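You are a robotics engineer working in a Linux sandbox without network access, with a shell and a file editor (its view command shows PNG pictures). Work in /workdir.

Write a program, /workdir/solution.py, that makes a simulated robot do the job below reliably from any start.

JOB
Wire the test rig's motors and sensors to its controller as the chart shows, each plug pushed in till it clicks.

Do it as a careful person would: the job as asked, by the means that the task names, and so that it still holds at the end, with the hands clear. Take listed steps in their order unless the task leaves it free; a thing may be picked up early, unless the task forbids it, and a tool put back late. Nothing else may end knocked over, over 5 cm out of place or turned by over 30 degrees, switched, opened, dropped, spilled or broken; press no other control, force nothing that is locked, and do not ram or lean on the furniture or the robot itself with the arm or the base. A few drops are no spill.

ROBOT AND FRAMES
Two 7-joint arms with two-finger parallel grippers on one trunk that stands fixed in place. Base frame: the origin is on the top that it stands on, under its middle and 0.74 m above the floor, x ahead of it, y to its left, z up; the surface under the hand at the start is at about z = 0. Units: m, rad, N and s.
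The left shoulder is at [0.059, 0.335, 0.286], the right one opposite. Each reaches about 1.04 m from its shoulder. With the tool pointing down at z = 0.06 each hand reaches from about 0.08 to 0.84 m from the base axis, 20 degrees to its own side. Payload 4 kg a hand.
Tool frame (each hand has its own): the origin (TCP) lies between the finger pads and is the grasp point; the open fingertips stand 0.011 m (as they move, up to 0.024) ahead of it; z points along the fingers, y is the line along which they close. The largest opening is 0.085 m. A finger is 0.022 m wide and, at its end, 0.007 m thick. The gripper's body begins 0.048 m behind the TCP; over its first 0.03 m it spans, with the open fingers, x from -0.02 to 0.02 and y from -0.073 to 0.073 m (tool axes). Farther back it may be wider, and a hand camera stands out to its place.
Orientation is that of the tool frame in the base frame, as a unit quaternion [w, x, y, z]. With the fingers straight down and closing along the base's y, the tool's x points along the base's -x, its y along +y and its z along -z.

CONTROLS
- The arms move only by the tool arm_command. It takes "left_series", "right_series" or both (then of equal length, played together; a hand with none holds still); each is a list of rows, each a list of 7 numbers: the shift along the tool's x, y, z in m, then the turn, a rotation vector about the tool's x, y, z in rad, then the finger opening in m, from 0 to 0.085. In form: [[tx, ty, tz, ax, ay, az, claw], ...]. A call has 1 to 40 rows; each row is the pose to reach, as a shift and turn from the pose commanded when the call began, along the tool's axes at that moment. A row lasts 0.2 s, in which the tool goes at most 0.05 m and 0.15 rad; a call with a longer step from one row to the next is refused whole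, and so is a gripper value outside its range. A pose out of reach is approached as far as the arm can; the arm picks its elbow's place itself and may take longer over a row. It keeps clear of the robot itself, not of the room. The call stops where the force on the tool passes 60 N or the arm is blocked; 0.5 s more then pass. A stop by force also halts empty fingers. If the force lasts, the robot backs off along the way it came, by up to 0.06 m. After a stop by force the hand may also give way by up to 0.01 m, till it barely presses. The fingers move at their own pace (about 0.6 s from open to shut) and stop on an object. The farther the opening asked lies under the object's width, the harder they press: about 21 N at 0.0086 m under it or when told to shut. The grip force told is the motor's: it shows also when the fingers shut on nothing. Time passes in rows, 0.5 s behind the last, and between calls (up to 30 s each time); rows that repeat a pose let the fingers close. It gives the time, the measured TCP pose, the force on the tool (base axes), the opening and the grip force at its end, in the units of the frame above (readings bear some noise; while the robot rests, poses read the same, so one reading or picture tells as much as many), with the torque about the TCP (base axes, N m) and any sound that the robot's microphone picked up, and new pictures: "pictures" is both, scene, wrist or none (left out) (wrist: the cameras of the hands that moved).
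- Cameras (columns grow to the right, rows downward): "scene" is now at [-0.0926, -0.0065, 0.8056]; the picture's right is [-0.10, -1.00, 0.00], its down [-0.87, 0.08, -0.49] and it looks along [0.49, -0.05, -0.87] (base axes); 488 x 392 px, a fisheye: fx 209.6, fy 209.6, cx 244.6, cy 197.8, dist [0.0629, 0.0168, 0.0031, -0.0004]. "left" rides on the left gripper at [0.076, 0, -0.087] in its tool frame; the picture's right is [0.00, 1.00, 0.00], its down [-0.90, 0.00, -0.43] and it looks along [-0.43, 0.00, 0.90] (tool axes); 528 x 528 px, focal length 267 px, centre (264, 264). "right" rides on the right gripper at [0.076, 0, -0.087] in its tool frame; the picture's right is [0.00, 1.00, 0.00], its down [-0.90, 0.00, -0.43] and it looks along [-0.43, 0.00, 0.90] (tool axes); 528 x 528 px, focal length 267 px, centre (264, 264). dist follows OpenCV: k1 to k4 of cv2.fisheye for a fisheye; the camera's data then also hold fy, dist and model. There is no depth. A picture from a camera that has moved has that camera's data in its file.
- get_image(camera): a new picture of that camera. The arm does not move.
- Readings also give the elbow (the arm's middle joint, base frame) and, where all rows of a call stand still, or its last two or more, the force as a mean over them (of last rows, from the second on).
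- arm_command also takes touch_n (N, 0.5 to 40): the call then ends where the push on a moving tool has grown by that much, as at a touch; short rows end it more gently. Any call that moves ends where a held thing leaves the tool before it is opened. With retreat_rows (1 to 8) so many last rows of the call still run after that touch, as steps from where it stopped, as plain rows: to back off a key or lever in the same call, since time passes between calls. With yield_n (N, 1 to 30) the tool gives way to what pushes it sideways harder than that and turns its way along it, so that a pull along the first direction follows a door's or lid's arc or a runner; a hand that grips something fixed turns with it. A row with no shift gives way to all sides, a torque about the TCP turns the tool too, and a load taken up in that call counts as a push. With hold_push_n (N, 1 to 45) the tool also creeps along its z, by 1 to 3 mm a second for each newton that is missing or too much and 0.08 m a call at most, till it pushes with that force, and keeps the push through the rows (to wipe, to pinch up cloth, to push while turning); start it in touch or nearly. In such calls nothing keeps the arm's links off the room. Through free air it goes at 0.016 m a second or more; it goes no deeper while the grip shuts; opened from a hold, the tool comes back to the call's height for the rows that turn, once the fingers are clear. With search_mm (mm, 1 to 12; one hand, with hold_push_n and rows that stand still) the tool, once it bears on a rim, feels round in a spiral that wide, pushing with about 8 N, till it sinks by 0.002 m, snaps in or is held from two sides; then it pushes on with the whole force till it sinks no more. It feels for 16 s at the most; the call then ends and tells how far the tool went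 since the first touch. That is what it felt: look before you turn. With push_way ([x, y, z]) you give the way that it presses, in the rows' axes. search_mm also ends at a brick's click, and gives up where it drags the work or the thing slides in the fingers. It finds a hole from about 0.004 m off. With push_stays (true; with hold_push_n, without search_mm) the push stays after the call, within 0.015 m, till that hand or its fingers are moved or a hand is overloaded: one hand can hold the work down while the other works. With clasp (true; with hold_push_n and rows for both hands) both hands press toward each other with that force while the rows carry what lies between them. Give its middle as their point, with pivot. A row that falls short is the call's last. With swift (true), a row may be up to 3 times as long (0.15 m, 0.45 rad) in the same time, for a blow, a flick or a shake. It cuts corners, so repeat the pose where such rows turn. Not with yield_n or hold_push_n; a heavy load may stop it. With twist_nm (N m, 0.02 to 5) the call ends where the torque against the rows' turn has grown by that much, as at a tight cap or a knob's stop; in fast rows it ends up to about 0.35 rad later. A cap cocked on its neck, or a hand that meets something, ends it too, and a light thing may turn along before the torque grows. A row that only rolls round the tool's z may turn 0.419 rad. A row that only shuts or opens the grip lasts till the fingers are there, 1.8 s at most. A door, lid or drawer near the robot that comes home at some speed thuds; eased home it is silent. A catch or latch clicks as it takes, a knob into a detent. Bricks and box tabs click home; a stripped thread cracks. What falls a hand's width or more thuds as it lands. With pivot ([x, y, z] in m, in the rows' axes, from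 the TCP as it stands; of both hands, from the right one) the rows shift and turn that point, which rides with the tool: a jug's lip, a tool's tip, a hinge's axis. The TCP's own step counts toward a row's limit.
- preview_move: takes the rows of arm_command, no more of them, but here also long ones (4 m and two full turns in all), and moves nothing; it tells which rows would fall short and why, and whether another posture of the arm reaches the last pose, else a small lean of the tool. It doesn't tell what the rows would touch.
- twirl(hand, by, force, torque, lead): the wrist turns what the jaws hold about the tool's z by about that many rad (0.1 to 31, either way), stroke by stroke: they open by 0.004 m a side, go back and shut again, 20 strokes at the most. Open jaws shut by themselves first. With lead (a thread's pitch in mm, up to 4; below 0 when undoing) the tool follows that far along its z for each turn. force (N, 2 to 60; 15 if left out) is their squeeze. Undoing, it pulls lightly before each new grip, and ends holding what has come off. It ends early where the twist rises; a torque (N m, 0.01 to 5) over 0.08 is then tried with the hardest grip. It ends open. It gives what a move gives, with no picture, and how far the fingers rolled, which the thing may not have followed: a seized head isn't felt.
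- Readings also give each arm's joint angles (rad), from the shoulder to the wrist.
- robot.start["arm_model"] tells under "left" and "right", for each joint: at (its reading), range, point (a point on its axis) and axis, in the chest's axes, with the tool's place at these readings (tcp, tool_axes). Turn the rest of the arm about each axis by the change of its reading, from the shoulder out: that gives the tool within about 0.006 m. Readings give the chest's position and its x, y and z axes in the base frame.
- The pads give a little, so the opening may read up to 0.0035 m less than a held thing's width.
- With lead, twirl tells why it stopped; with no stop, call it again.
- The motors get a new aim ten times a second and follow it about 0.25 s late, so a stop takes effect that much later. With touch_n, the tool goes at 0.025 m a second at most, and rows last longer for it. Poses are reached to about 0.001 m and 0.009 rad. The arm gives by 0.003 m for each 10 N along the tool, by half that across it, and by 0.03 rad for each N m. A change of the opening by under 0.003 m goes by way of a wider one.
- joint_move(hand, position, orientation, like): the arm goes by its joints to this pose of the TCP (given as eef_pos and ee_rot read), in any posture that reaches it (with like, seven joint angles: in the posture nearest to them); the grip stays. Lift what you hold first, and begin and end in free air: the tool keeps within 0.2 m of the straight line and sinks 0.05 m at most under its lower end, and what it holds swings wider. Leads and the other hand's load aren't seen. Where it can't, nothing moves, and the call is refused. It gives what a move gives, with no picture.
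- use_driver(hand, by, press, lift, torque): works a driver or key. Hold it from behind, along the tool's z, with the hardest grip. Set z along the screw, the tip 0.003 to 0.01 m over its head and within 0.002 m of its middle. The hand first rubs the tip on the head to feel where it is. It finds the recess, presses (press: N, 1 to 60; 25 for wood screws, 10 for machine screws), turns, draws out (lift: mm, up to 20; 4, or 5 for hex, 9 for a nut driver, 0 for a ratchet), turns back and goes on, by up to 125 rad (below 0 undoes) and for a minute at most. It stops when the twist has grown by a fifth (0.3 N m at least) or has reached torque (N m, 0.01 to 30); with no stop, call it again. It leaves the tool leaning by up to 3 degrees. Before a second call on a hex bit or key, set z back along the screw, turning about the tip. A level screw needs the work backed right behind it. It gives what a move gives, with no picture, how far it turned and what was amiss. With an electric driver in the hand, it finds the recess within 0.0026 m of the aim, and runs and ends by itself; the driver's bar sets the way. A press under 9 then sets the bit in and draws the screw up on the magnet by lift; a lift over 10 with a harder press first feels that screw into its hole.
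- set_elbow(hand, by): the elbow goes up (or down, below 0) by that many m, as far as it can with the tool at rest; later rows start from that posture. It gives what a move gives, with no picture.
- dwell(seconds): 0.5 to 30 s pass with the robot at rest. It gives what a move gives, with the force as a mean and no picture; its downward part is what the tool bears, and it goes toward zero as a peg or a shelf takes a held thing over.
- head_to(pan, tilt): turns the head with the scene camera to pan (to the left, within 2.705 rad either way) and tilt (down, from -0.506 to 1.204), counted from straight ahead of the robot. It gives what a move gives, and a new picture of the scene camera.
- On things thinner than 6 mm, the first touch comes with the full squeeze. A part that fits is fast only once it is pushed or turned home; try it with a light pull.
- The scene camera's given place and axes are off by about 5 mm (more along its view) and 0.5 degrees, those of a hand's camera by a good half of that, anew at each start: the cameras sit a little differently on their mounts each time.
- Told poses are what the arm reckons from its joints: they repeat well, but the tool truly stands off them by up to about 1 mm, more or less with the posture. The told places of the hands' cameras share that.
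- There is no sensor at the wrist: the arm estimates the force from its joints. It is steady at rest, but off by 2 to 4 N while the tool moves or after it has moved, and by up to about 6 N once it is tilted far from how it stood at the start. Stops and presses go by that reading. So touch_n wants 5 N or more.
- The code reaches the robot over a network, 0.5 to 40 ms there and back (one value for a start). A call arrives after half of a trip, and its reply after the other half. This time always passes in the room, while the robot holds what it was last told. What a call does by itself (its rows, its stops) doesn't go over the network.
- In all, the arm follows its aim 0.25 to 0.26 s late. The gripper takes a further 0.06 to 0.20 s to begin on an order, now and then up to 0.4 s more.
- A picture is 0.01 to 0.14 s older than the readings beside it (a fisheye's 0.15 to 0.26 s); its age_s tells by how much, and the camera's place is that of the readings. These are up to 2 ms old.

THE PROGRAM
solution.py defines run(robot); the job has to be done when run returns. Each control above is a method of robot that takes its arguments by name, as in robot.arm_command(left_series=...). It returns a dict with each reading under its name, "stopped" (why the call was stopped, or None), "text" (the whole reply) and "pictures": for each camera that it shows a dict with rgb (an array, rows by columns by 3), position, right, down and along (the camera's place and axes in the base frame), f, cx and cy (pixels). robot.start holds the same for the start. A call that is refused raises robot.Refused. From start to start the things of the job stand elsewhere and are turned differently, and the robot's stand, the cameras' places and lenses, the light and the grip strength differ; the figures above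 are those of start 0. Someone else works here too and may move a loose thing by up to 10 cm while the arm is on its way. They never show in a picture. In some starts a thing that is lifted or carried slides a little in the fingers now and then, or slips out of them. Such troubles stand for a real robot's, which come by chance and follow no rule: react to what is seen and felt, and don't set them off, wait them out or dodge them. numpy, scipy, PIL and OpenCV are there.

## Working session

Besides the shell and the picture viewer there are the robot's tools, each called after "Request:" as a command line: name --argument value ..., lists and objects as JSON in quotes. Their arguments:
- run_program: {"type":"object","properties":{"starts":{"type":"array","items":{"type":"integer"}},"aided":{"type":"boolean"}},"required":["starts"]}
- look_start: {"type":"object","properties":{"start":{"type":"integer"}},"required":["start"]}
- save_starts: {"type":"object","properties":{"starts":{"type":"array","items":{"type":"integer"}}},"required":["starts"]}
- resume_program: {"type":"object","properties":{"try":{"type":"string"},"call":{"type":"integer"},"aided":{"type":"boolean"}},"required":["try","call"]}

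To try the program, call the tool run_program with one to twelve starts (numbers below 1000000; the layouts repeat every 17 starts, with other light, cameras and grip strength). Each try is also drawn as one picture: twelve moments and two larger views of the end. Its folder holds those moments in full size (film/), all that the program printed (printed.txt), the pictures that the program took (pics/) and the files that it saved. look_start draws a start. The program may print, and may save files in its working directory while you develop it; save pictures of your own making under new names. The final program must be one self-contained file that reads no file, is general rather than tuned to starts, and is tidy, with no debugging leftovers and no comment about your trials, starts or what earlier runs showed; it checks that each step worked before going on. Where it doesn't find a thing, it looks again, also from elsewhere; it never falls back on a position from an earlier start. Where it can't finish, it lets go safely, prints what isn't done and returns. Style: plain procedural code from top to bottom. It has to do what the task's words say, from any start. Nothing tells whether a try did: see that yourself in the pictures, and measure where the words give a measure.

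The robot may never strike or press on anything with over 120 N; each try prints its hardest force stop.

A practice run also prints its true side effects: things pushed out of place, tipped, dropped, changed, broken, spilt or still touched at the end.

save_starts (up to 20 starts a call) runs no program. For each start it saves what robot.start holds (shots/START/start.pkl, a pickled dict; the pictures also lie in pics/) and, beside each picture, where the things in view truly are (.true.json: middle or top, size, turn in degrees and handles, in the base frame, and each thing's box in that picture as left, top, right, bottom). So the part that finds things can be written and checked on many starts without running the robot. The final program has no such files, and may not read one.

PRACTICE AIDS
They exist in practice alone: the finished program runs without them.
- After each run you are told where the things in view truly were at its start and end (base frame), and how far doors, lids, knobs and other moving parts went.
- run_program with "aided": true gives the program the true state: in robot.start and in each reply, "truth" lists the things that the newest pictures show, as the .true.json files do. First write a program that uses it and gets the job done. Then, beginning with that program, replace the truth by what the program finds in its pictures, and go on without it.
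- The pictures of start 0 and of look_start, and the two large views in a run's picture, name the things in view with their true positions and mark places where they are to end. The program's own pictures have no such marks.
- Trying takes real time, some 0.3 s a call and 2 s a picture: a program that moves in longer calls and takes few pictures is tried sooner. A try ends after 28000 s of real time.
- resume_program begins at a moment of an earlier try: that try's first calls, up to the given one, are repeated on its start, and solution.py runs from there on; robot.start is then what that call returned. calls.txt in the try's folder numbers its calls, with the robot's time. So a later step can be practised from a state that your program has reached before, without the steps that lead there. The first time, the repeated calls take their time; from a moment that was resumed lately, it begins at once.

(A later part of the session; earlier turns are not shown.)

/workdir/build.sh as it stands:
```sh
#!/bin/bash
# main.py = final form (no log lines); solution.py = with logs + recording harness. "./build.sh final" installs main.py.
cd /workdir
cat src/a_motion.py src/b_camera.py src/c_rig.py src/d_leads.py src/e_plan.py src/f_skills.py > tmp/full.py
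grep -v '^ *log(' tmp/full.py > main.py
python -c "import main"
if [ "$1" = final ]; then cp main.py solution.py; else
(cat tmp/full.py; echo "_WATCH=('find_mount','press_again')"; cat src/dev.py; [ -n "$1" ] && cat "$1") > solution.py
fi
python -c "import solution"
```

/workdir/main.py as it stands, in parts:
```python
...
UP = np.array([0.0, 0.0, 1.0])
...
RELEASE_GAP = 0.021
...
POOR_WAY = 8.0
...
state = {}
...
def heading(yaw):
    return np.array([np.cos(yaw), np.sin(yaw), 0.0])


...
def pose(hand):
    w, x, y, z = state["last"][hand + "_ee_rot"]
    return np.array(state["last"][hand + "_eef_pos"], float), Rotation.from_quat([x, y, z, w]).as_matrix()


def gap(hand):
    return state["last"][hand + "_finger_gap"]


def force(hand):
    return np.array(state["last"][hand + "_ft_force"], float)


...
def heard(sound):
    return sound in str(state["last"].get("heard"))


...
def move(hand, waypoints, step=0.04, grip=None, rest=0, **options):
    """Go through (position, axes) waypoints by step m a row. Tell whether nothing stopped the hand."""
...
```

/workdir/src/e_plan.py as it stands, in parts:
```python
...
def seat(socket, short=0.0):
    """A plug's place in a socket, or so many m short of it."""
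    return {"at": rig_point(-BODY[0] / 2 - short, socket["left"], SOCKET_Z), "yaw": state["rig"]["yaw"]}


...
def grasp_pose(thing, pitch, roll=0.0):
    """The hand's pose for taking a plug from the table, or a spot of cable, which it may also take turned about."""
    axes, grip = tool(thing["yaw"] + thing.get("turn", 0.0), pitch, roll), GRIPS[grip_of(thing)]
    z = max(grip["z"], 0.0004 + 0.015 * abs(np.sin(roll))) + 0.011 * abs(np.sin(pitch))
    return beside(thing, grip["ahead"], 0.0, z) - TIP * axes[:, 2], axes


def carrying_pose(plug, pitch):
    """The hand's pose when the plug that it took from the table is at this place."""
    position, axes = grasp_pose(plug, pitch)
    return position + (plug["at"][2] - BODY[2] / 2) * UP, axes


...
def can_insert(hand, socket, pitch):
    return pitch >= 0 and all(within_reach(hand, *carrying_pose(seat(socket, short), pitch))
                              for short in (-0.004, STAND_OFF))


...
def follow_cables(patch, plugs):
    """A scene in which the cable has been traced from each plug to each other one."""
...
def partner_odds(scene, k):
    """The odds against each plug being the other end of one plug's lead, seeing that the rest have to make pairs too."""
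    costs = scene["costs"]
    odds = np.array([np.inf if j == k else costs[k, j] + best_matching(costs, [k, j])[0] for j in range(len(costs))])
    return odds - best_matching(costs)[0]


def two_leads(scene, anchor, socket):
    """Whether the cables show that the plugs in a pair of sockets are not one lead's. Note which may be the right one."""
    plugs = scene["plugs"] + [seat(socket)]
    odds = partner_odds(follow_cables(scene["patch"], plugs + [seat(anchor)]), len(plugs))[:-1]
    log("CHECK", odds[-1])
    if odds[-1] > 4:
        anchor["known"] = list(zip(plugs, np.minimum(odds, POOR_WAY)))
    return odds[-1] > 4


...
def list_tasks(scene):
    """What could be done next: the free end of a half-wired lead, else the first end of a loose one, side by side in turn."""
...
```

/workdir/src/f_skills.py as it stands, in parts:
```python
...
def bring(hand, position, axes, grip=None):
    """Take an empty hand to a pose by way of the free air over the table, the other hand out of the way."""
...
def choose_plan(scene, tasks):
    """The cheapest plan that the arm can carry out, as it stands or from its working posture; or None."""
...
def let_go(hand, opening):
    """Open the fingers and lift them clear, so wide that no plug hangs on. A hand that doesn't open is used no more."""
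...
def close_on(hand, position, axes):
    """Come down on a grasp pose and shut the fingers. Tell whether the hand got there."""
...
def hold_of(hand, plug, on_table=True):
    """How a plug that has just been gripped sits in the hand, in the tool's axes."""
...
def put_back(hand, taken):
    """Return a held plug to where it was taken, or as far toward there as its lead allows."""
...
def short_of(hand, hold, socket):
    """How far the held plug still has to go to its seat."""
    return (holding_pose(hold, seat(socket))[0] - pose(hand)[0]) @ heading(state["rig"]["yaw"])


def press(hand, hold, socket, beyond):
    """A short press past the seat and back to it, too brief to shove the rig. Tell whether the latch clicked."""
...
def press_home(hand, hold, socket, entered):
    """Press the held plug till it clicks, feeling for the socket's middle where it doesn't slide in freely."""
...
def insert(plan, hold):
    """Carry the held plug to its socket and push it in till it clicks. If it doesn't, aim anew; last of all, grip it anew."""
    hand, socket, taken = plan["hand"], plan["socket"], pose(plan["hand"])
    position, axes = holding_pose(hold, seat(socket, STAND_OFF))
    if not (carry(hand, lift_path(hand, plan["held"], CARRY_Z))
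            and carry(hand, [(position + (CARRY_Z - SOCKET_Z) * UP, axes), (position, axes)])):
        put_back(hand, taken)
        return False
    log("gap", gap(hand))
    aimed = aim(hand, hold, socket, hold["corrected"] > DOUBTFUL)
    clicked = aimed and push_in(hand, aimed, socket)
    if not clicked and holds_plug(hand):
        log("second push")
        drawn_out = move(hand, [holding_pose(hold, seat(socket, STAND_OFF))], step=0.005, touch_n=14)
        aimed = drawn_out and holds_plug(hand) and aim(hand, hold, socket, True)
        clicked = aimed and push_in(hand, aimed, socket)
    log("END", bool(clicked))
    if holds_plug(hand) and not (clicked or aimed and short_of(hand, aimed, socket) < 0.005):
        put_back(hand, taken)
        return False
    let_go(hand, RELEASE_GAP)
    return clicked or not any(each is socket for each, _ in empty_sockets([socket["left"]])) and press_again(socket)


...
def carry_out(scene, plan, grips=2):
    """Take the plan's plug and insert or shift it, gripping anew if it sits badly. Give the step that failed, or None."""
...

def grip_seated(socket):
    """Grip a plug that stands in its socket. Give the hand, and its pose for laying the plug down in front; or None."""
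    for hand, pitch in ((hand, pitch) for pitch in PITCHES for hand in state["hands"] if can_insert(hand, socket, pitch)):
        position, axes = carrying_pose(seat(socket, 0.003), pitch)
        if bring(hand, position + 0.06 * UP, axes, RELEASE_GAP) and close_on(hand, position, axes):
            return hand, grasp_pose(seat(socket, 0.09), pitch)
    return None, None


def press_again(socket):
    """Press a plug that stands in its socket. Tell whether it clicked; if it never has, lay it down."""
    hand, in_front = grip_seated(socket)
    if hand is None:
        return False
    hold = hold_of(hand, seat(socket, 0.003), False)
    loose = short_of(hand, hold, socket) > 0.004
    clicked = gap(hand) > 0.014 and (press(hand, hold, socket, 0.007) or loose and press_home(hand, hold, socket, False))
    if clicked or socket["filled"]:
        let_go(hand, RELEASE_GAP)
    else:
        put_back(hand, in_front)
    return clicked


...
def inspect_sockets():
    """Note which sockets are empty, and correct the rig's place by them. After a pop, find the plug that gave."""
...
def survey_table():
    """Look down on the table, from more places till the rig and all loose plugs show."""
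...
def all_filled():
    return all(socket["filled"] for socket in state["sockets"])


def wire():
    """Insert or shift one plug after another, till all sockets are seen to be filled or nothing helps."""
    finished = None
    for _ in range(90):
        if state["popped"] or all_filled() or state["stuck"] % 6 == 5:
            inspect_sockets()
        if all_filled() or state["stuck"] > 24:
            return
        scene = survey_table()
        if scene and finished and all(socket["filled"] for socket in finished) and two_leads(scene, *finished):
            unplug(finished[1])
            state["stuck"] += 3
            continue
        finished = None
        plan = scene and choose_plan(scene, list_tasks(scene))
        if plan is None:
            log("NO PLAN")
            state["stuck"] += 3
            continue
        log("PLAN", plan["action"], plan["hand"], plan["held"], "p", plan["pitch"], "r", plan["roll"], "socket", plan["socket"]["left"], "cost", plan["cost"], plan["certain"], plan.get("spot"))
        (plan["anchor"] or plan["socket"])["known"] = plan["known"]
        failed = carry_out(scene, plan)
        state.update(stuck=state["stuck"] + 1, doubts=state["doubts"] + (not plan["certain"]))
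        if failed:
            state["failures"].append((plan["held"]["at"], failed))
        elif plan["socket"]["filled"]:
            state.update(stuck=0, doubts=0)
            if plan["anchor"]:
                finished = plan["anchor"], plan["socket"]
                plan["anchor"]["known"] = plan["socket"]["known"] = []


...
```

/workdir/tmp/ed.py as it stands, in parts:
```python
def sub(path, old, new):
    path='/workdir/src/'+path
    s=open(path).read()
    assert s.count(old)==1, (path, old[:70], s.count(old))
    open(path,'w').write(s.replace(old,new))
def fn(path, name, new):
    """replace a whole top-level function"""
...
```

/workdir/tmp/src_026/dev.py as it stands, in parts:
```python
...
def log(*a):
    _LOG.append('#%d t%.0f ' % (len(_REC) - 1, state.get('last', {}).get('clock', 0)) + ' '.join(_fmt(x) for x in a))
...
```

View /workdir/tmp/g1.png

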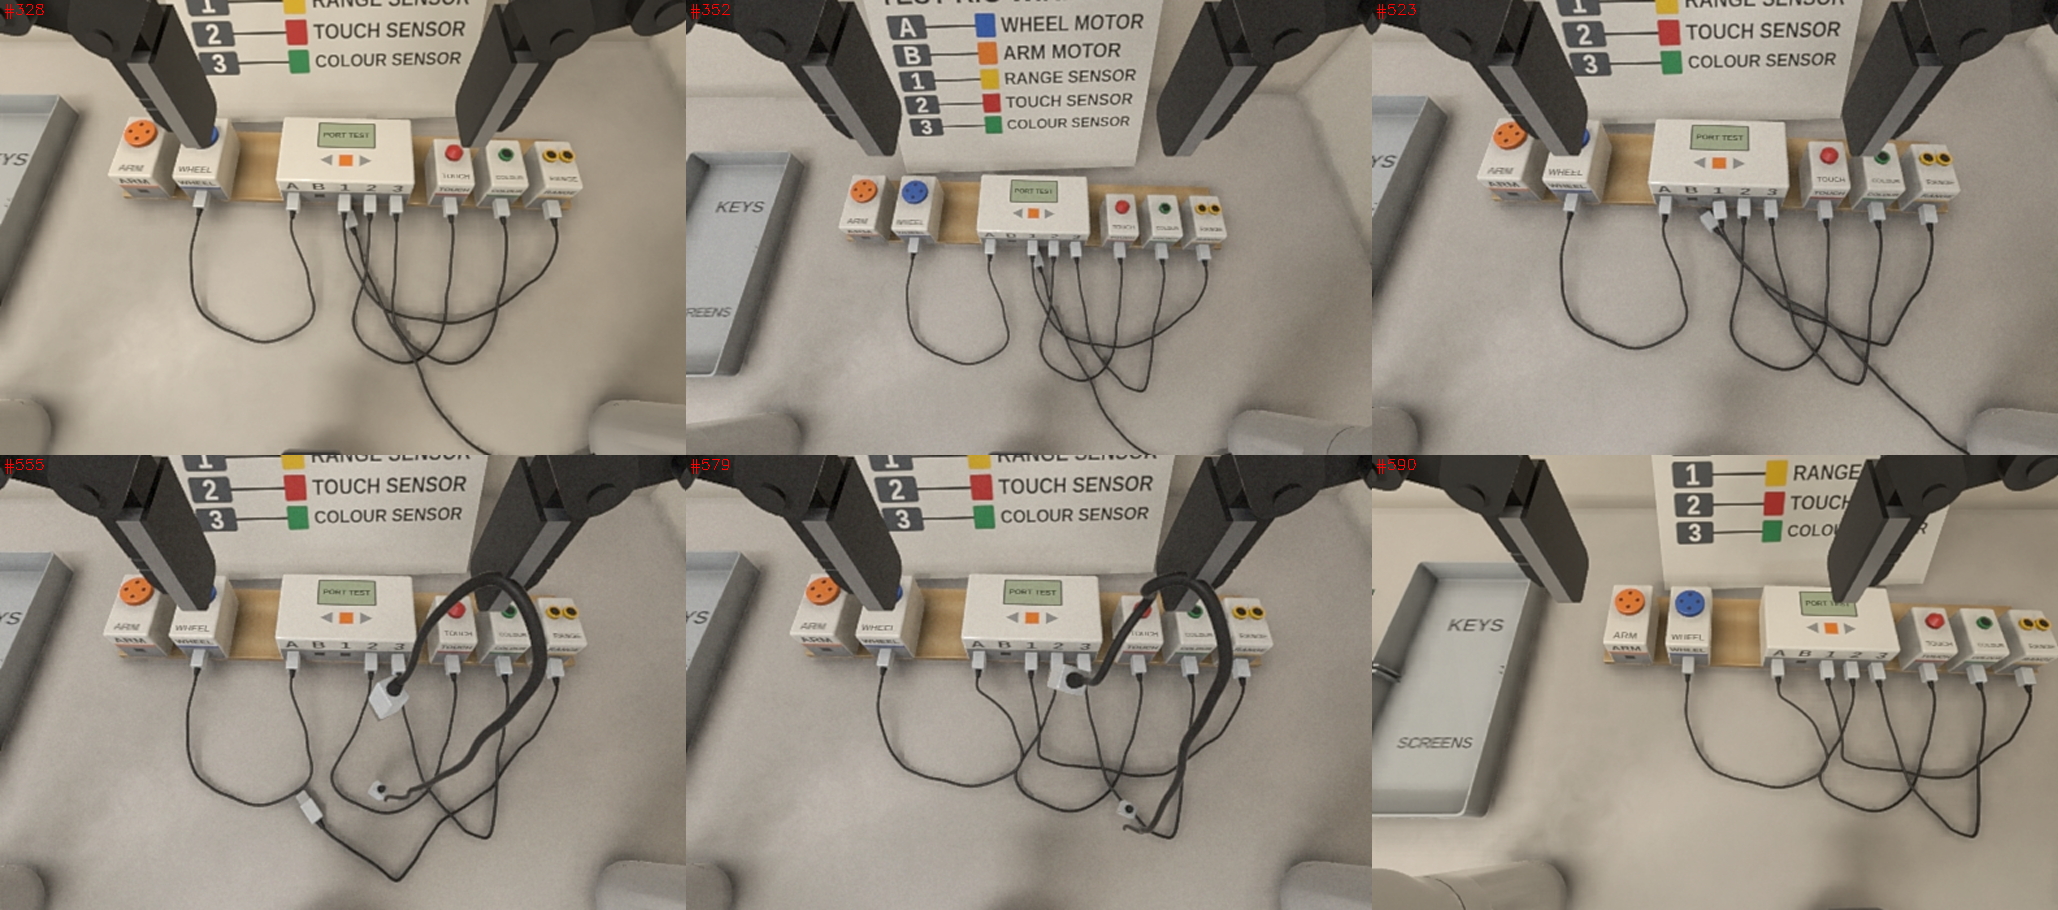

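View /workdir/tmp/g.png

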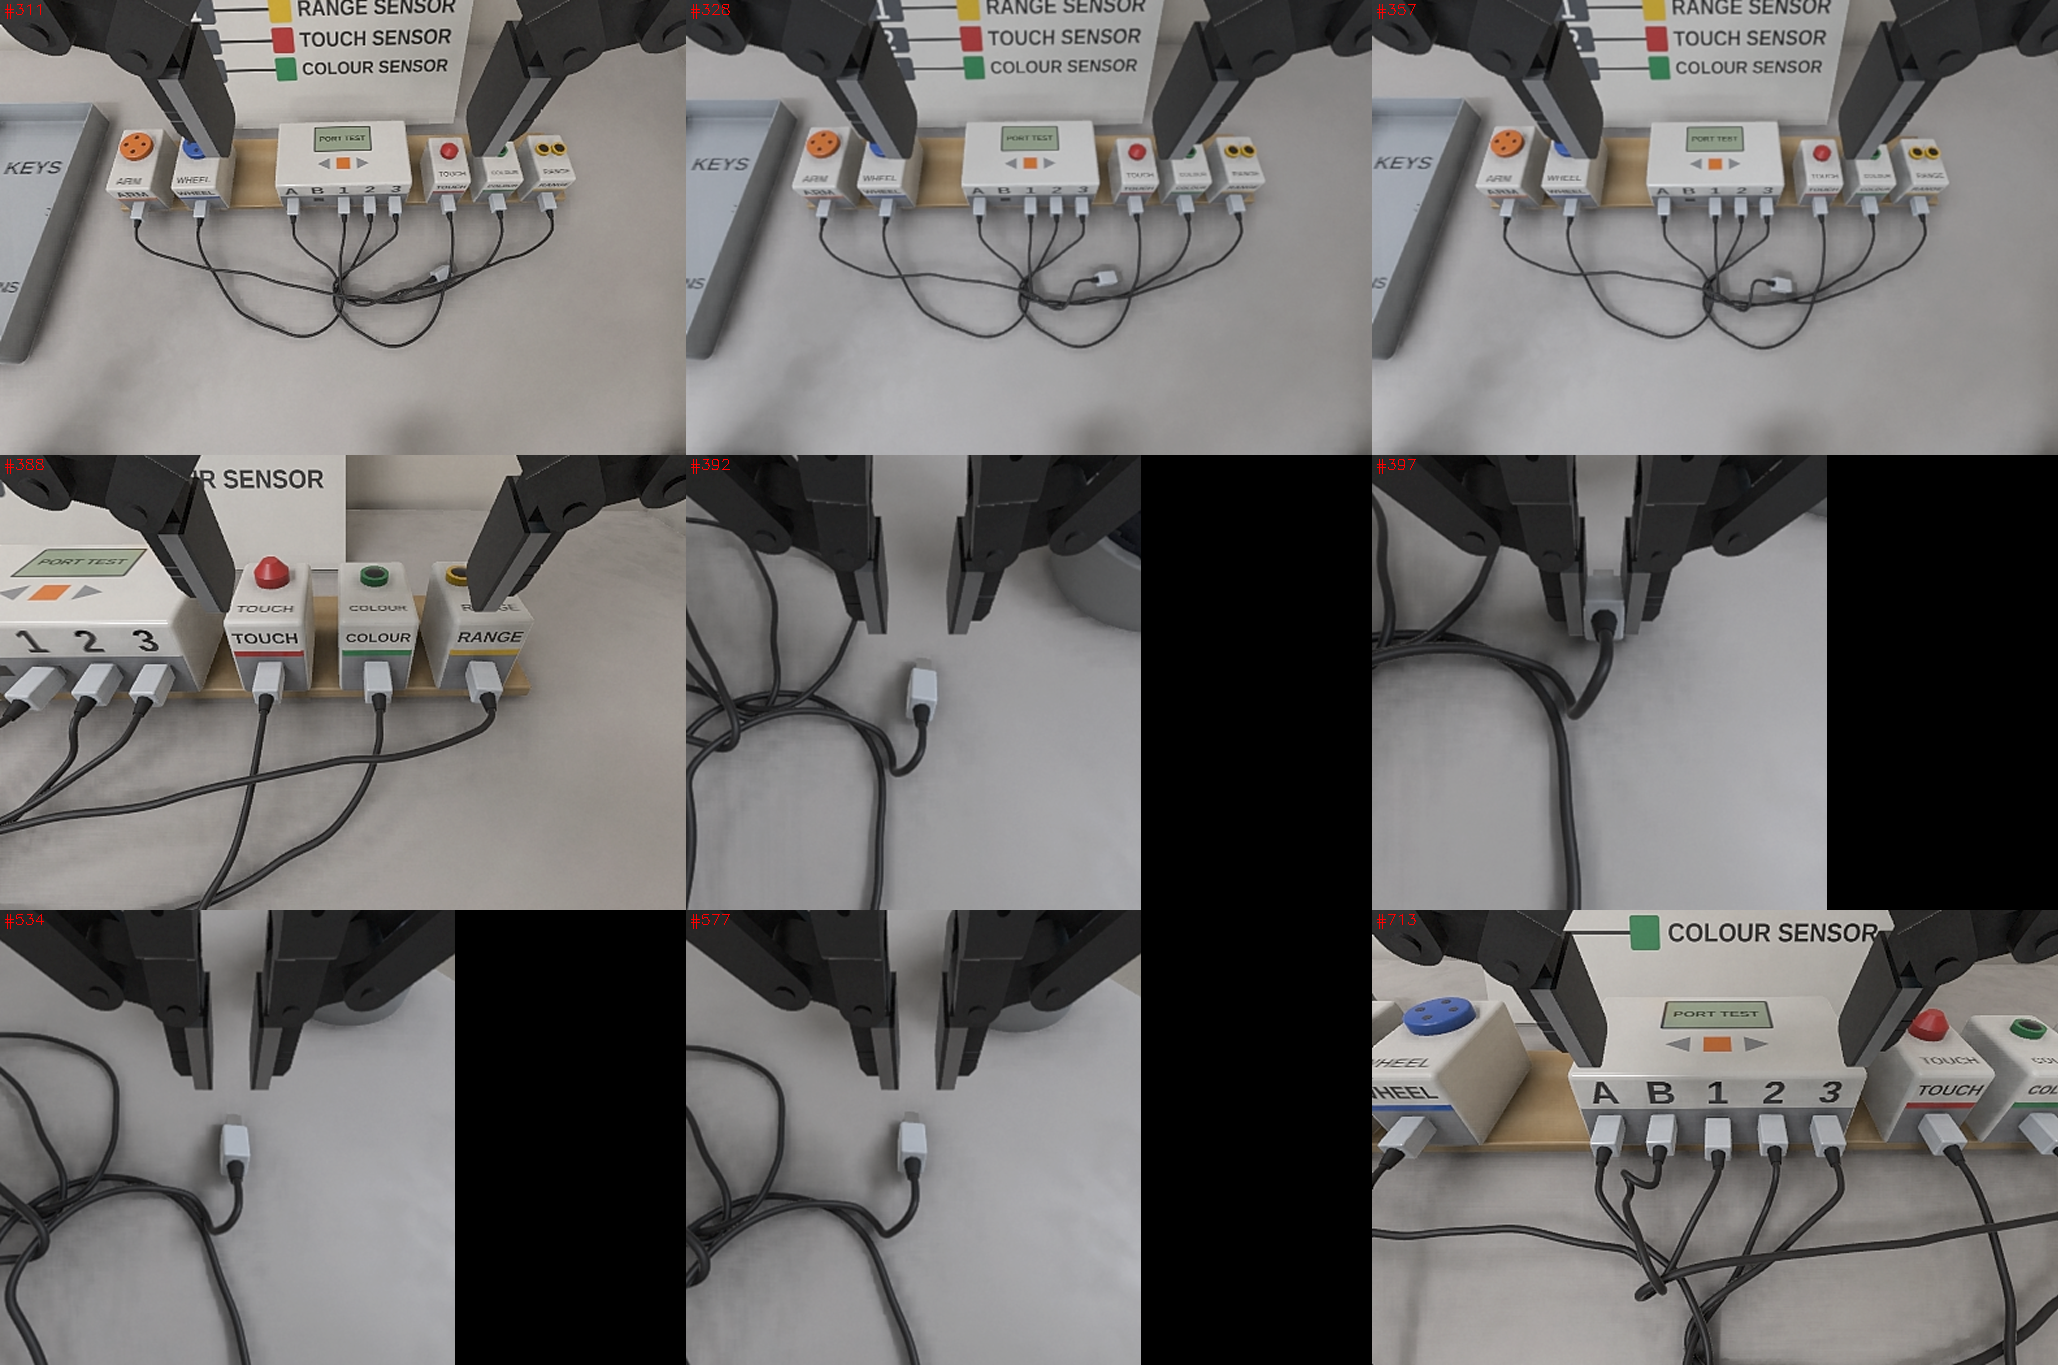

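```bash
cd /workdir/tmp && cat > e29.py <<'EOF'
from ed import *
P, F = 'e_plan.py', 'f_skills.py'
fn(F, 'grip_seated', '''def grip_seated(hand, socket, pitch):
    position, axes = carrying_pose(seat(socket, 0.003), pitch)
    return bring(hand, position + 0.06 * UP, axes, RELEASE_GAP) and close_on(hand, position, axes)
''')
fn(F, 'press_again', '''def press_again(socket):
    """Grip a plug that stands in its socket and press it. Tell whether it clicked; if it never has, lay it down."""
    for hand, pitch in ((hand, pitch) for pitch in PITCHES for hand in state["hands"] if can_insert(hand, socket, pitch)):
        if grip_seated(hand, socket, pitch):
            hold = hold_of(hand, seat(socket, 0.003), False)
            loose = short_of(hand, hold, socket) > 0.004
            clicked = gap(hand) > 0.014 and (press(hand, hold, socket, 0.007) or loose and press_home(hand, hold, socket, False))
            if clicked or socket["filled"]:
                let_go(hand, RELEASE_GAP)
            else:
                put_back(hand, grasp_pose(seat(socket, 0.09), pitch))
            return clicked
    return False
''')
fn(F, 'unplug', '''def undo(plan):
    """Draw the plug that a plan inserted straight out of its socket, and put it back where it lay."""
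    hand, socket = plan["hand"], plan["socket"]
    if not grip_seated(hand, socket, plan["pitch"]):
        return
    position, axes = pose(hand)
    move(hand, [(position - 0.02 * heading(state["rig"]["yaw"]), axes)], step=0.01)
    log("UNPLUG", heard("pop"), gap(hand), force(hand))
    if heard("pop"):
        socket["filled"] = state["popped"] = False
        put_back(hand, grasp_pose(plan["plug"], plan["pitch"], plan["roll"]))
    else:
        let_go(hand, RELEASE_GAP)
''')
fn(P, 'two_leads', '''def wrong_plug(scene, plan):
    """Whether the cables show that a plan has inserted another lead's plug. If so, note which may be the right one."""
    anchor, socket, plugs = plan["anchor"], plan["socket"], scene["plugs"]
    if not (anchor and anchor["filled"] and socket["filled"]):
        return False
    odds = partner_odds(follow_cables(scene["patch"], plugs + [seat(socket), seat(anchor)]), len(plugs) + 1)[:-1]
    log("CHECK", odds[-1])
    anchor["known"] = list(zip(plugs + [plan["plug"]], np.minimum(odds, POOR_WAY))) if odds[-1] > 4 else []
    return odds[-1] > 4
''')
fn(F, 'wire', '''def wire():
    """Insert or shift one plug after another, till all sockets are seen to be filled or nothing helps."""
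    plan = None
    for _ in range(90):
        if state["popped"] or all_filled() or state["stuck"] % 6 == 5:
            inspect_sockets()
        if all_filled() or state["stuck"] > 24:
            return
        scene = survey_table()
        if scene and plan and wrong_plug(scene, plan):
            undo(plan)
            state["stuck"] += 3
            continue
        plan = scene and choose_plan(scene, list_tasks(scene))
        if plan is None:
            log("NO PLAN")
            state["stuck"] += 3
            continue
        log("PLAN", plan["action"], plan["hand"], plan["held"], "p", plan["pitch"], "r", plan["roll"], "socket", plan["socket"]["left"], "cost", plan["cost"], plan["certain"], plan.get("spot"))
        (plan["anchor"] or plan["socket"])["known"] = plan["known"]
        failed = carry_out(scene, plan)
        state.update(stuck=state["stuck"] + 1, doubts=state["doubts"] + (not plan["certain"]))
        if failed:
            state["failures"].append((plan["held"]["at"], failed))
        elif plan["socket"]["filled"]:
            state.update(stuck=0, doubts=0)
            if plan["anchor"]:
                plan["anchor"]["known"] = plan["socket"]["known"] = []
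''')
EOF
python3 e29.py; cd ..; ./build.sh; grep -n '"known"\]' src/*.py
```

```text
src/e_plan.py:253:    anchor["known"] = list(zip(plugs + [plan["plug"]], np.minimum(odds, POOR_WAY))) if odds[-1] > 4 else []
src/e_plan.py:278:    plugs, task = scene["plugs"], {"socket": socket, "anchor": anchor, "known": anchor["known"], "certain": False, "cost": 0.0}
src/e_plan.py:283:    recalled = recall(anchor["known"], plugs)
src/e_plan.py:292:        task["known"] = list(zip(plugs, np.minimum(odds if certain else recalled - recalled.min(), 12)))
src/f_skills.py:694:        (plan["anchor"] or plan["socket"])["known"] = plan["known"]
src/f_skills.py:702:                plan["anchor"]["known"] = plan["socket"]["known"] = []
```

```bash
cd /workdir/tmp && python3 - <<'EOF'
from ed import *
sub('e_plan.py','''    anchor["known"] = list(zip(plugs + [plan["plug"]], np.minimum(odds, POOR_WAY))) if odds[-1] > 4 else []
''','''    if odds[-1] > 4:
        anchor["known"] = list(zip(plugs + [plan["plug"]], np.minimum(odds, POOR_WAY)))
''')
EOF
cd .. && ./build.sh && tail -5 solution.py | cut -c1-100
```

```text
        if state['pairs']: view_from(rig_point(-0.13, 0, 0.35), tool()); clear_hands()
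    except Exception:
        _LOG.append(_tb.format_exc()); print(_tb.format_exc()[-600:])
    log('real time', _tm.time() - t0, 'cpu', _tm.process_time())
    _pk.dump(_REC, open('rec.pkl', 'wb')); open('log.txt', 'w').write('\n'.join(_LOG) + '\n')
```

Request:
run_program --starts '[148,149,150,151,153,155,156,157,159,160,161,163]' --aided true

```text
start 148: the program ran to its end; ended at 588 s after 312 calls; force stops 0; side effects: none; picture: runs/028_start148/film.png
truly, at the start (base frame, m): black lead middle [0.169, 0.128, 0.003]; lead plug middle [0.137, -0.092, 0.007], turned 172.0 degrees; black lead middle [0.236, 0.218, 0.003]; lead plug middle [0.246, -0.004, 0.007], turned -177.0 degrees; black lead middle [0.246, 0.033, 0.003]; lead plug middle [0.273, 0.253, 0.007], turned -7.0 degrees; lead plug middle [0.219, -0.187, 0.007], turned 173.0 degrees; black lead middle [0.284, 0.054, 0.003]; lead plug middle [0.312, 0.274, 0.007], turned -7.0 degrees; lead plug middle [0.256, -0.166, 0.007], turned 173.0 degrees; black lead middle [0.377, -0.02, 0.003]; lead plug middle [0.34, 0.198, 0.007], turned 10.0 degrees; lead plug middle [0.414, -0.239, 0.007], turned -170.0 degrees; test rig middle [0.448, 0.132, 0.043], turned -87.0 degrees; wiring chart middle [0.64, 0.094, 0.133], turned -90.0 degrees; cleaning caddy middle [0.38, 0.585, 0.023], turned -90.0 degrees
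truly, at the end (base frame, m): black lead middle [0.275, 0.268, 0.017]; lead plug middle [0.387, 0.156, 0.036], turned -86.0 degrees; black lead middle [0.304, -0.018, 0.022]; lead plug middle [0.389, 0.123, 0.036], turned -84.0 degrees; black lead middle [0.284, 0.033, 0.015]; lead plug middle [0.392, 0.09, 0.036], turned -86.0 degrees; black lead middle [0.306, 0.185, 0.021]; lead plug middle [0.375, 0.307, 0.036], turned -85.0 degrees; lead plug middle [0.384, 0.189, 0.036], turned -86.0 degrees; black lead middle [0.29, -0.01, 0.018]; lead plug middle [0.395, 0.057, 0.036], turned -86.0 degrees

start 149: the program ran to its end; ended at 654 s after 364 calls; force stops 0; side effects: none; picture: runs/028_start149/film.png
truly, at the start (base frame, m): black lead middle [0.208, -0.038, 0.003]; lead plug middle [0.215, 0.181, 0.007], turned -4.0 degrees; lead plug middle [0.216, -0.258, 0.007], turned -176.0 degrees; black lead middle [0.19, 0.065, 0.005]; lead plug middle [0.156, 0.283, 0.007], turned 9.0 degrees; lead plug middle [0.238, -0.149, 0.007], turned -157.0 degrees; black lead middle [0.285, 0.092, 0.003]; lead plug middle [0.271, 0.311, 0.007], turned 9.0 degrees; lead plug middle [0.291, -0.13, 0.007], turned -177.0 degrees; black lead middle [0.259, 0.002, 0.003]; lead plug middle [0.245, 0.222, 0.007], turned 10.0 degrees; lead plug middle [0.252, -0.22, 0.007], turned 177.0 degrees; black lead middle [0.337, -0.008, 0.003]; lead plug middle [0.325, 0.213, 0.007], turned 3.0 degrees; lead plug middle [0.35, -0.229, 0.007], turned -177.0 degrees; test rig middle [0.455, 0.024, 0.043], turned -89.0 degrees
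truly, at the end (base frame, m): black lead middle [0.326, -0.073, 0.031]; lead plug middle [0.385, 0.023, 0.036], turned -89.0 degrees; lead plug middle [0.389, -0.242, 0.036], turned -91.0 degrees; black lead middle [0.295, 0.148, 0.021]; lead plug middle [0.384, 0.056, 0.036], turned -89.0 degrees; black lead middle [0.282, 0.113, 0.014]; black lead middle [0.275, -0.038, 0.016]; lead plug middle [0.385, -0.011, 0.036], turned -89.0 degrees; lead plug middle [0.387, -0.113, 0.036], turned -90.0 degrees; black lead middle [0.306, -0.054, 0.018]; lead plug middle [0.386, -0.043, 0.036], turned -90.0 degrees; lead plug middle [0.386, -0.177, 0.036], turned -93.0 degrees

start 150: the program ran to its end; ended at 631 s after 332 calls; force stops 0; side effects: none; picture: runs/028_start150/film.png
truly, at the start (base frame, m): black lead middle [0.155, -0.022, 0.003]; lead plug middle [0.129, 0.198, 0.007], turned 7.0 degrees; lead plug middle [0.18, -0.242, 0.007], turned -173.0 degrees; black lead middle [0.243, 0.04, 0.003]; lead plug middle [0.248, 0.261, 0.007], turned -1.0 degrees; lead plug middle [0.238, -0.182, 0.007], turned 179.0 degrees; black lead middle [0.318, -0.141, 0.004]; lead plug middle [0.372, 0.073, 0.007], turned -21.0 degrees; lead plug middle [0.291, -0.36, 0.007], turned 175.0 degrees; black lead middle [0.315, -0.168, 0.003]; lead plug middle [0.31, 0.044, 0.007], turned -18.0 degrees; lead plug middle [0.346, -0.383, 0.007], turned -179.0 degrees; black lead middle [0.347, -0.033, 0.003]; lead plug middle [0.364, 0.186, 0.007], turned -12.0 degrees; lead plug middle [0.325, -0.252, 0.007], turned 169.0 degrees; test rig middle [0.464, 0.003, 0.043], turned -90.0 degrees
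truly, at the end (base frame, m): black lead middle [0.289, 0.154, 0.017]; lead plug middle [0.391, 0.268, 0.036], turned -89.0 degrees; lead plug middle [0.393, 0.036, 0.036], turned -90.0 degrees; black lead middle [0.297, -0.132, 0.02]; lead plug middle [0.392, 0.003, 0.036], turned -89.0 degrees; lead plug middle [0.395, -0.262, 0.036], turned -90.0 degrees; black lead middle [0.301, -0.063, 0.015]; lead plug middle [0.393, -0.03, 0.036], turned -89.0 degrees; lead plug middle [0.394, -0.133, 0.036], turned -89.0 degrees; black lead middle [0.299, 0.091, 0.014]; lead plug middle [0.392, 0.188, 0.036], turned -90.0 degrees; lead plug middle [0.393, 0.068, 0.036], turned -88.0 degrees; black lead middle [0.325, -0.073, 0.019]; lead plug middle [0.394, -0.063, 0.036], turned -90.0 degrees; lead plug middle [0.392, -0.196, 0.036], turned -93.0 degrees

start 151: the program ran to its end; ended at 633 s after 326 calls; force stops 0; side effects: none; picture: runs/028_start151/film.png
truly, at the start (base frame, m): black lead middle [0.203, -0.055, 0.003]; lead plug middle [0.211, 0.166, 0.007], turned 0.0 degrees; lead plug middle [0.189, -0.277, 0.007], turned 176.0 degrees; black lead middle [0.227, 0.077, 0.003]; lead plug middle [0.229, 0.299, 0.007], turned -1.0 degrees; lead plug middle [0.223, -0.144, 0.007], turned 179.0 degrees; black lead middle [0.279, -0.011, 0.003]; lead plug middle [0.252, 0.209, 0.007], turned 7.0 degrees; lead plug middle [0.305, -0.231, 0.007], turned -173.0 degrees; black lead middle [0.326, 0.14, 0.003]; lead plug middle [0.349, 0.36, 0.007], turned -6.0 degrees; lead plug middle [0.301, -0.08, 0.007], turned 174.0 degrees; black lead middle [0.341, 0.052, 0.003]; lead plug middle [0.328, 0.273, 0.007], turned 7.0 degrees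; lead plug middle [0.35, -0.169, 0.007], turned -177.0 degrees; test rig middle [0.456, 0.079, 0.043], turned -92.0 degrees
truly, at the end (base frame, m): black lead middle [0.284, -0.045, 0.022]; lead plug middle [0.386, 0.082, 0.036], turned -92.0 degrees; lead plug middle [0.378, -0.183, 0.036], turned -92.0 degrees; black lead middle [0.287, 0.231, 0.019]; lead plug middle [0.393, 0.346, 0.036], turned -91.0 degrees; lead plug middle [0.387, 0.114, 0.036], turned -92.0 degrees; black lead middle [0.268, -0.002, 0.017]; lead plug middle [0.385, 0.049, 0.036], turned -92.0 degrees; lead plug middle [0.382, -0.053, 0.036], turned -92.0 degrees; black lead middle [0.287, 0.177, 0.014]; lead plug middle [0.39, 0.266, 0.036], turned -88.0 degrees; lead plug middle [0.388, 0.148, 0.036], turned -91.0 degrees; black lead middle [0.305, 0.005, 0.019]; lead plug middle [0.384, 0.016, 0.036], turned -92.0 degrees; lead plug middle [0.38, -0.118, 0.036], turned -92.0 degrees

start 153: the program ran to its end; ended at 814 s after 415 calls; force stops 0; side effects: none; picture: runs/028_start153/film.png
truly, at the start (base frame, m): black lead middle [0.16, -0.123, 0.003]; lead plug middle [0.088, 0.084, 0.007], turned 16.0 degrees; lead plug middle [0.186, -0.334, 0.007], turned 171.0 degrees; black lead middle [0.15, 0.028, 0.004]; lead plug middle [0.184, 0.243, 0.007], turned 2.0 degrees; lead plug middle [0.102, -0.185, 0.007], turned 178.0 degrees; black lead middle [0.217, 0.031, 0.003]; lead plug middle [0.22, 0.253, 0.007], turned -1.0 degrees; lead plug middle [0.216, -0.19, 0.007], turned -180.0 degrees; black lead middle [0.242, -0.035, 0.003]; lead plug middle [0.244, 0.187, 0.007], turned -1.0 degrees; lead plug middle [0.24, -0.256, 0.007],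 turned 179.0 degrees; black lead middle [0.286, -0.038, 0.003]; lead plug middle [0.281, 0.184, 0.007], turned 1.0 degrees; lead plug middle [0.291, -0.259, 0.007], turned -179.0 degrees; test rig middle [0.401, -0.029, 0.043], turned -92.0 degrees
truly, at the end (base frame, m): black lead middle [0.213, -0.102, 0.017]; lead plug middle [0.33, -0.06, 0.036], turned -92.0 degrees; lead plug middle [0.325, -0.162, 0.036], turned -91.0 degrees; black lead middle [0.23, -0.157, 0.021]; lead plug middle [0.331, -0.027, 0.036], turned -92.0 degrees; lead plug middle [0.322, -0.292, 0.036], turned -93.0 degrees; black lead middle [0.301, 0.152, 0.015]; lead plug middle [0.339, 0.238, 0.036], turned -92.0 degrees; lead plug middle [0.332, 0.006, 0.036], turned -92.0 degrees; black lead middle [0.279, 0.07, 0.019]; lead plug middle [0.336, 0.158, 0.036], turned -92.0 degrees; lead plug middle [0.333, 0.038, 0.036], turned -91.0 degrees; black lead middle [0.242, -0.114, 0.016]; lead plug middle [0.329, -0.093, 0.036], turned -92.0 degrees; lead plug middle [0.323, -0.227, 0.036], turned -93.0 degrees

start 155: the program ran to its end; ended at 608 s after 311 calls; force stops 0; side effects: none; picture: runs/028_start155/film.png
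truly, at the start (base frame, m): black lead middle [0.252, -0.086, 0.004]; lead plug middle [0.182, 0.122, 0.007], turned 15.0 degrees; lead plug middle [0.304, -0.298, 0.007], turned -165.0 degrees; black lead middle [0.215, 0.078, 0.003]; lead plug middle [0.208, 0.299, 0.007], turned 4.0 degrees; lead plug middle [0.201, -0.142, 0.007], turned 175.0 degrees; black lead middle [0.28, -0.03, 0.004]; lead plug middle [0.267, 0.187, 0.007], turned 14.0 degrees; lead plug middle [0.235, -0.244, 0.007], turned 161.0 degrees; black lead middle [0.304, 0.005, 0.003]; lead plug middle [0.309, 0.227, 0.007], turned -1.0 degrees; lead plug middle [0.298, -0.216, 0.007], turned 179.0 degrees; black lead middle [0.388, 0.148, 0.003]; lead plug middle [0.428, 0.366, 0.007], turned -11.0 degrees; lead plug middle [0.349, -0.07, 0.007], turned 170.0 degrees; test rig middle [0.448, 0.001, 0.045], turned -89.0 degrees
truly, at the end (base frame, m): black lead middle [0.301, -0.109, 0.021]; lead plug middle [0.406, 0.007, 0.036], turned -94.0 degrees; lead plug middle [0.387, -0.257, 0.036], turned -95.0 degrees; black lead middle [0.333, 0.127, 0.028]; lead plug middle [0.423, 0.271, 0.036], turned -92.0 degrees; lead plug middle [0.408, 0.04, 0.036], turned -94.0 degrees; black lead middle [0.286, -0.067, 0.016]; lead plug middle [0.404, -0.026, 0.036], turned -94.0 degrees; lead plug middle [0.397, -0.128, 0.036], turned -94.0 degrees; black lead middle [0.302, -0.079, 0.016]; lead plug middle [0.401, -0.059, 0.036], turned -94.0 degrees; lead plug middle [0.392, -0.192, 0.036], turned -95.0 degrees; black lead middle [0.318, 0.092, 0.019]; lead plug middle [0.417, 0.191, 0.036], turned -92.0 degrees; lead plug middle [0.41, 0.073, 0.036], turned -93.0 degrees

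start 156: the program ran to its end; ended at 1900 s after 1000 calls; force stops 0; side effects: none; picture: runs/028_start156/film.png
truly, at the start (base frame, m): black lead middle [0.166, 0.038, 0.003]; lead plug middle [0.13, -0.181, 0.007], turned 171.0 degrees; black lead middle [0.233, 0.103, 0.003]; lead plug middle [0.223, -0.119, 0.007], turned 177.0 degrees; black lead middle [0.269, 0.052, 0.003]; lead plug middle [0.261, -0.169, 0.007], turned 178.0 degrees; black lead middle [0.333, 0.166, 0.004]; lead plug middle [0.352, 0.386, 0.007], turned -5.0 degrees; lead plug middle [0.316, -0.054, 0.007], turned 175.0 degrees; black lead middle [0.333, 0.009, 0.004]; lead plug middle [0.344, 0.228, 0.007], turned -7.0 degrees; lead plug middle [0.32, -0.212, 0.007], turned 175.0 degrees; test rig middle [0.436, 0.014, 0.043], turned -89.0 degrees; wiring chart middle [0.623, 0.017, 0.133], turned -91.0 degrees; cleaning caddy middle [0.38, 0.535, 0.023], turned -90.0 degrees; red divider middle [0.33, 0.682, 0.034], turned 0.0 degrees
truly, at the end (base frame, m): black lead middle [0.261, 0.163, 0.016]; lead plug middle [0.361, 0.278, 0.036], turned -88.0 degrees; lead plug middle [0.367, 0.046, 0.036], turned -89.0 degrees; black lead middle [0.256, -0.064, 0.016]; lead plug middle [0.368, -0.02, 0.036], turned -89.0 degrees; lead plug middle [0.37, -0.122, 0.036], turned -89.0 degrees; black lead middle [0.271, -0.123, 0.021]; lead plug middle [0.367, 0.013, 0.036], turned -89.0 degrees; lead plug middle [0.372, -0.252, 0.036], turned -89.0 degrees; black lead middle [0.307, 0.199, 0.026]; lead plug middle [0.362, 0.198, 0.036], turned -91.0 degrees; lead plug middle [0.366, 0.08, 0.036], turned -90.0 degrees; black lead middle [0.295, -0.051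, 0.017]; lead plug middle [0.367, -0.053, 0.036], turned -91.0 degrees; lead plug middle [0.367, -0.185, 0.036], turned -95.0 degrees

start 157: the program ran to its end; ended at 778 s after 388 calls; force stops 0; side effects: none; picture: runs/028_start157/film.png
truly, at the start (base frame, m): black lead middle [0.136, 0.151, 0.003]; lead plug middle [0.145, -0.07, 0.007], turned -178.0 degrees; black lead middle [0.191, 0.169, 0.003]; lead plug middle [0.192, -0.052, 0.007], turned -180.0 degrees; black lead middle [0.231, 0.056, 0.003]; lead plug middle [0.21, 0.277, 0.007], turned 6.0 degrees; lead plug middle [0.256, -0.164, 0.007], turned -171.0 degrees; black lead middle [0.248, 0.147, 0.003]; lead plug middle [0.237, 0.369, 0.007], turned 2.0 degrees; lead plug middle [0.269, -0.073, 0.007], turned -170.0 degrees; black lead middle [0.304, 0.088, 0.003]; lead plug middle [0.304, 0.31, 0.007], turned 0.0 degrees; lead plug middle [0.303, -0.133, 0.007], turned 180.0 degrees; test rig middle [0.393, 0.102, 0.043], turned -90.0 degrees; wiring chart middle [0.582, 0.056, 0.133], turned -92.0 degrees; cleaning caddy middle [0.33, 0.585, 0.023], turned -90.0 degrees
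truly, at the end (base frame, m): black lead middle [0.219, 0.254, 0.017]; lead plug middle [0.323, 0.134, 0.036], turned -90.0 degrees; black lead middle [0.227, -0.033, 0.02]; lead plug middle [0.323, 0.101, 0.036], turned -90.0 degrees; black lead middle [0.225, -0.008, 0.015]; lead plug middle [0.323, 0.069, 0.036], turned -90.0 degrees; black lead middle [0.251, 0.001, 0.014]; lead plug middle [0.323, 0.035, 0.036], turned -89.0 degrees; black lead middle [0.255, 0.153, 0.019]; lead plug middle [0.321, 0.285, 0.036], turned -86.0 degrees; lead plug middle [0.321, 0.167, 0.036], turned -87.0 degrees

start 159: the program ran to its end; ended at 533 s after 282 calls; force stops 0; side effects: none; picture: runs/028_start159/film.png
truly, at the start (base frame, m): black lead middle [0.212, -0.131, 0.003]; lead plug middle [0.174, 0.087, 0.007], turned 10.0 degrees; black lead middle [0.222, 0.063, 0.003]; lead plug middle [0.2, 0.283, 0.007], turned 6.0 degrees; black lead middle [0.263, -0.005, 0.003]; lead plug middle [0.254, 0.216, 0.007], turned 2.0 degrees; lead plug middle [0.272, -0.227, 0.007], turned -178.0 degrees; black lead middle [0.312, 0.014, 0.004]; lead plug middle [0.307, 0.235, 0.007], turned 0.0 degrees; lead plug middle [0.338, -0.206, 0.007], turned -167.0 degrees; black lead middle [0.322, -0.074, 0.003]; lead plug middle [0.342, 0.147, 0.007], turned -5.0 degrees; lead plug middle [0.302, -0.294, 0.007], turned 175.0 degrees; wiring chart middle [0.63, -0.086, 0.133], turned -93.0 degrees; test rig middle [0.447, -0.011, 0.043], turned -91.0 degrees; cleaning caddy middle [0.38, 0.485, 0.023], turned -90.0 degrees
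truly, at the end (base frame, m): black lead middle [0.295, -0.114, 0.021]; lead plug middle [0.377, -0.01, 0.036], turned -91.0 degrees; lead plug middle [0.374, -0.274, 0.036], turned -93.0 degrees; black lead middle [0.286, 0.119, 0.015]; lead plug middle [0.379, 0.255, 0.036], turned -90.0 degrees; lead plug middle [0.377, 0.023, 0.036], turned -90.0 degrees; black lead middle [0.278, -0.053, 0.018]; lead plug middle [0.376, -0.043, 0.036], turned -91.0 degrees; lead plug middle [0.376, -0.145, 0.036], turned -91.0 degrees; black lead middle [0.263, 0.114, 0.017]; lead plug middle [0.378, 0.175, 0.036], turned -91.0 degrees; lead plug middle [0.377, 0.056, 0.036], turned -90.0 degrees; black lead middle [0.295, -0.093, 0.023]; lead plug middle [0.376, -0.076, 0.036], turned -91.0 degrees; lead plug middle [0.373, -0.21, 0.036], turned -91.0 degrees

start 160: the program ran to its end; ended at 913 s after 458 calls; force stops 0; side effects: none; picture: runs/028_start160/film.png
truly, at the start (base frame, m): black lead middle [0.122, -0.147, 0.003]; lead plug middle [0.079, 0.068, 0.007], turned 6.0 degrees; black lead middle [0.162, -0.004, 0.004]; lead plug middle [0.216, 0.21, 0.007], turned -14.0 degrees; lead plug middle [0.094, -0.215, 0.007], turned 157.0 degrees; black lead middle [0.219, -0.183, 0.004]; lead plug middle [0.214, -0.403, 0.007], turned 178.0 degrees; black lead middle [0.219, -0.097, 0.003]; lead plug middle [0.21, 0.123, 0.007], turned 2.0 degrees; lead plug middle [0.24, -0.316, 0.007], turned -177.0 degrees; black lead middle [0.292, -0.147, 0.003]; lead plug middle [0.289, -0.369, 0.007], turned 179.0 degrees; wiring chart middle [0.582, -0.175, 0.133], turned -90.0 degrees; test rig middle [0.391, -0.095, 0.043], turned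 -90.0 degrees
truly, at the end (base frame, m): black lead middle [0.224, -0.224, 0.021]; lead plug middle [0.322, -0.095, 0.036], turned -90.0 degrees; lead plug middle [0.321, -0.36, 0.036], turned -91.0 degrees; black lead middle [0.223, -0.146, 0.016]; lead plug middle [0.322, -0.128, 0.036], turned -90.0 degrees; lead plug middle [0.322, -0.23, 0.036], turned -90.0 degrees; black lead middle [0.228, 0.028, 0.014]; lead plug middle [0.32, 0.169, 0.036], turned -87.0 degrees; lead plug middle [0.321, -0.062, 0.036], turned -90.0 degrees; black lead middle [0.241, -0.18, 0.017]; lead plug middle [0.322, -0.161, 0.036], turned -91.0 degrees; lead plug middle [0.321, -0.295, 0.036], turned -91.0 degrees; black lead middle [0.25, -0.009, 0.014]; lead plug middle [0.321, 0.09, 0.036], turned -90.0 degrees; lead plug middle [0.321, -0.03, 0.036], turned -88.0 degrees

start 161: the program ran to its end; ended at 656 s after 351 calls; force stops 1, the hardest at 60 N; side effects: none; picture: runs/028_start161/film.png
truly, at the start (base frame, m): black lead middle [0.204, -0.099, 0.003]; lead plug middle [0.196, 0.122, 0.007], turned 2.0 degrees; lead plug middle [0.211, -0.321, 0.007], turned -178.0 degrees; black lead middle [0.234, 0.007, 0.003]; lead plug middle [0.24, 0.228, 0.007], turned -2.0 degrees; lead plug middle [0.228, -0.215, 0.007], turned 178.0 degrees; black lead middle [0.26, -0.111, 0.003]; lead plug middle [0.269, 0.11, 0.007], turned -2.0 degrees; lead plug middle [0.251, -0.333, 0.007], turned 178.0 degrees; black lead middle [0.308, -0.101, 0.003]; lead plug middle [0.304, 0.121, 0.007], turned 1.0 degrees; lead plug middle [0.312, -0.322, 0.007], turned -179.0 degrees; black lead middle [0.335, -0.026, 0.003]; lead plug middle [0.323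, 0.195, 0.007], turned 3.0 degrees; lead plug middle [0.347, -0.247, 0.007], turned -177.0 degrees; test rig middle [0.436, -0.05, 0.043], turned -90.0 degrees
truly, at the end (base frame, m): black lead middle [0.28, -0.158, 0.022]; lead plug middle [0.366, -0.05, 0.036], turned -90.0 degrees; lead plug middle [0.364, -0.315, 0.036], turned -91.0 degrees; black lead middle [0.28, 0.074, 0.019]; lead plug middle [0.368, 0.215, 0.036], turned -90.0 degrees; lead plug middle [0.366, -0.017, 0.036], turned -90.0 degrees; black lead middle [0.26, -0.104, 0.019]; lead plug middle [0.366, -0.083, 0.036], turned -91.0 degrees; lead plug middle [0.365, -0.185, 0.036], turned -90.0 degrees; black lead middle [0.266, -0.144, 0.016]; lead plug middle [0.366, -0.115, 0.036], turned -91.0 degrees; lead plug middle [0.363, -0.249, 0.036], turned -91.0 degrees; black lead middle [0.278, 0.029, 0.017]; lead plug middle [0.367, 0.135, 0.036], turned -90.0 degrees; lead plug middle [0.366, 0.016, 0.036], turned -90.0 degrees

start 163: the program ran to its end; ended at 573 s after 302 calls; force stops 0; side effects: none; picture: runs/028_start163/film.png
truly, at the start (base frame, m): black lead middle [0.127, -0.02, 0.003]; lead plug middle [0.137, 0.201, 0.007], turned -3.0 degrees; lead plug middle [0.117, -0.242, 0.007], turned 177.0 degrees; black lead middle [0.231, 0.022, 0.003]; lead plug middle [0.266, 0.24, 0.007], turned -8.0 degrees; lead plug middle [0.194, -0.194, 0.007], turned 177.0 degrees; black lead middle [0.297, -0.183, 0.004]; lead plug middle [0.329, 0.035, 0.007], turned -7.0 degrees; lead plug middle [0.277, -0.402, 0.007], turned -178.0 degrees; black lead middle [0.229, -0.096, 0.003]; lead plug middle [0.268, 0.122, 0.007], turned -10.0 degrees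; lead plug middle [0.186, -0.313, 0.007], turned 167.0 degrees; black lead middle [0.296, -0.077, 0.003]; lead plug middle [0.296, 0.143, 0.007], turned -8.0 degrees; lead plug middle [0.298, -0.298, 0.007], turned 173.0 degrees; wiring chart middle [0.59, -0.074, 0.133], turned -91.0 degrees
truly, at the end (base frame, m): black lead middle [0.248, 0.026, 0.021]; lead plug middle [0.334, 0.169, 0.036], turned -89.0 degrees; lead plug middle [0.339, -0.063, 0.036], turned -89.0 degrees; black lead middle [0.253, -0.213, 0.019]; lead plug middle [0.34, -0.096, 0.036], turned -89.0 degrees; lead plug middle [0.346, -0.361, 0.036], turned -89.0 degrees; black lead middle [0.256, -0.188, 0.016]; lead plug middle [0.341, -0.162, 0.036], turned -89.0 degrees; lead plug middle [0.344, -0.296, 0.036], turned -89.0 degrees; black lead middle [0.25, -0.235, 0.031]; lead plug middle [0.34, -0.129, 0.036], turned -88.0 degrees; lead plug middle [0.342, -0.231, 0.036], turned -87.0 degrees; black lead middle [0.249, -0.015, 0.017]; lead plug middle [0.336, 0.089, 0.036], turned -88.0 degrees; lead plug middle [0.338, -0.03, 0.036], turned -88.0 degrees
```

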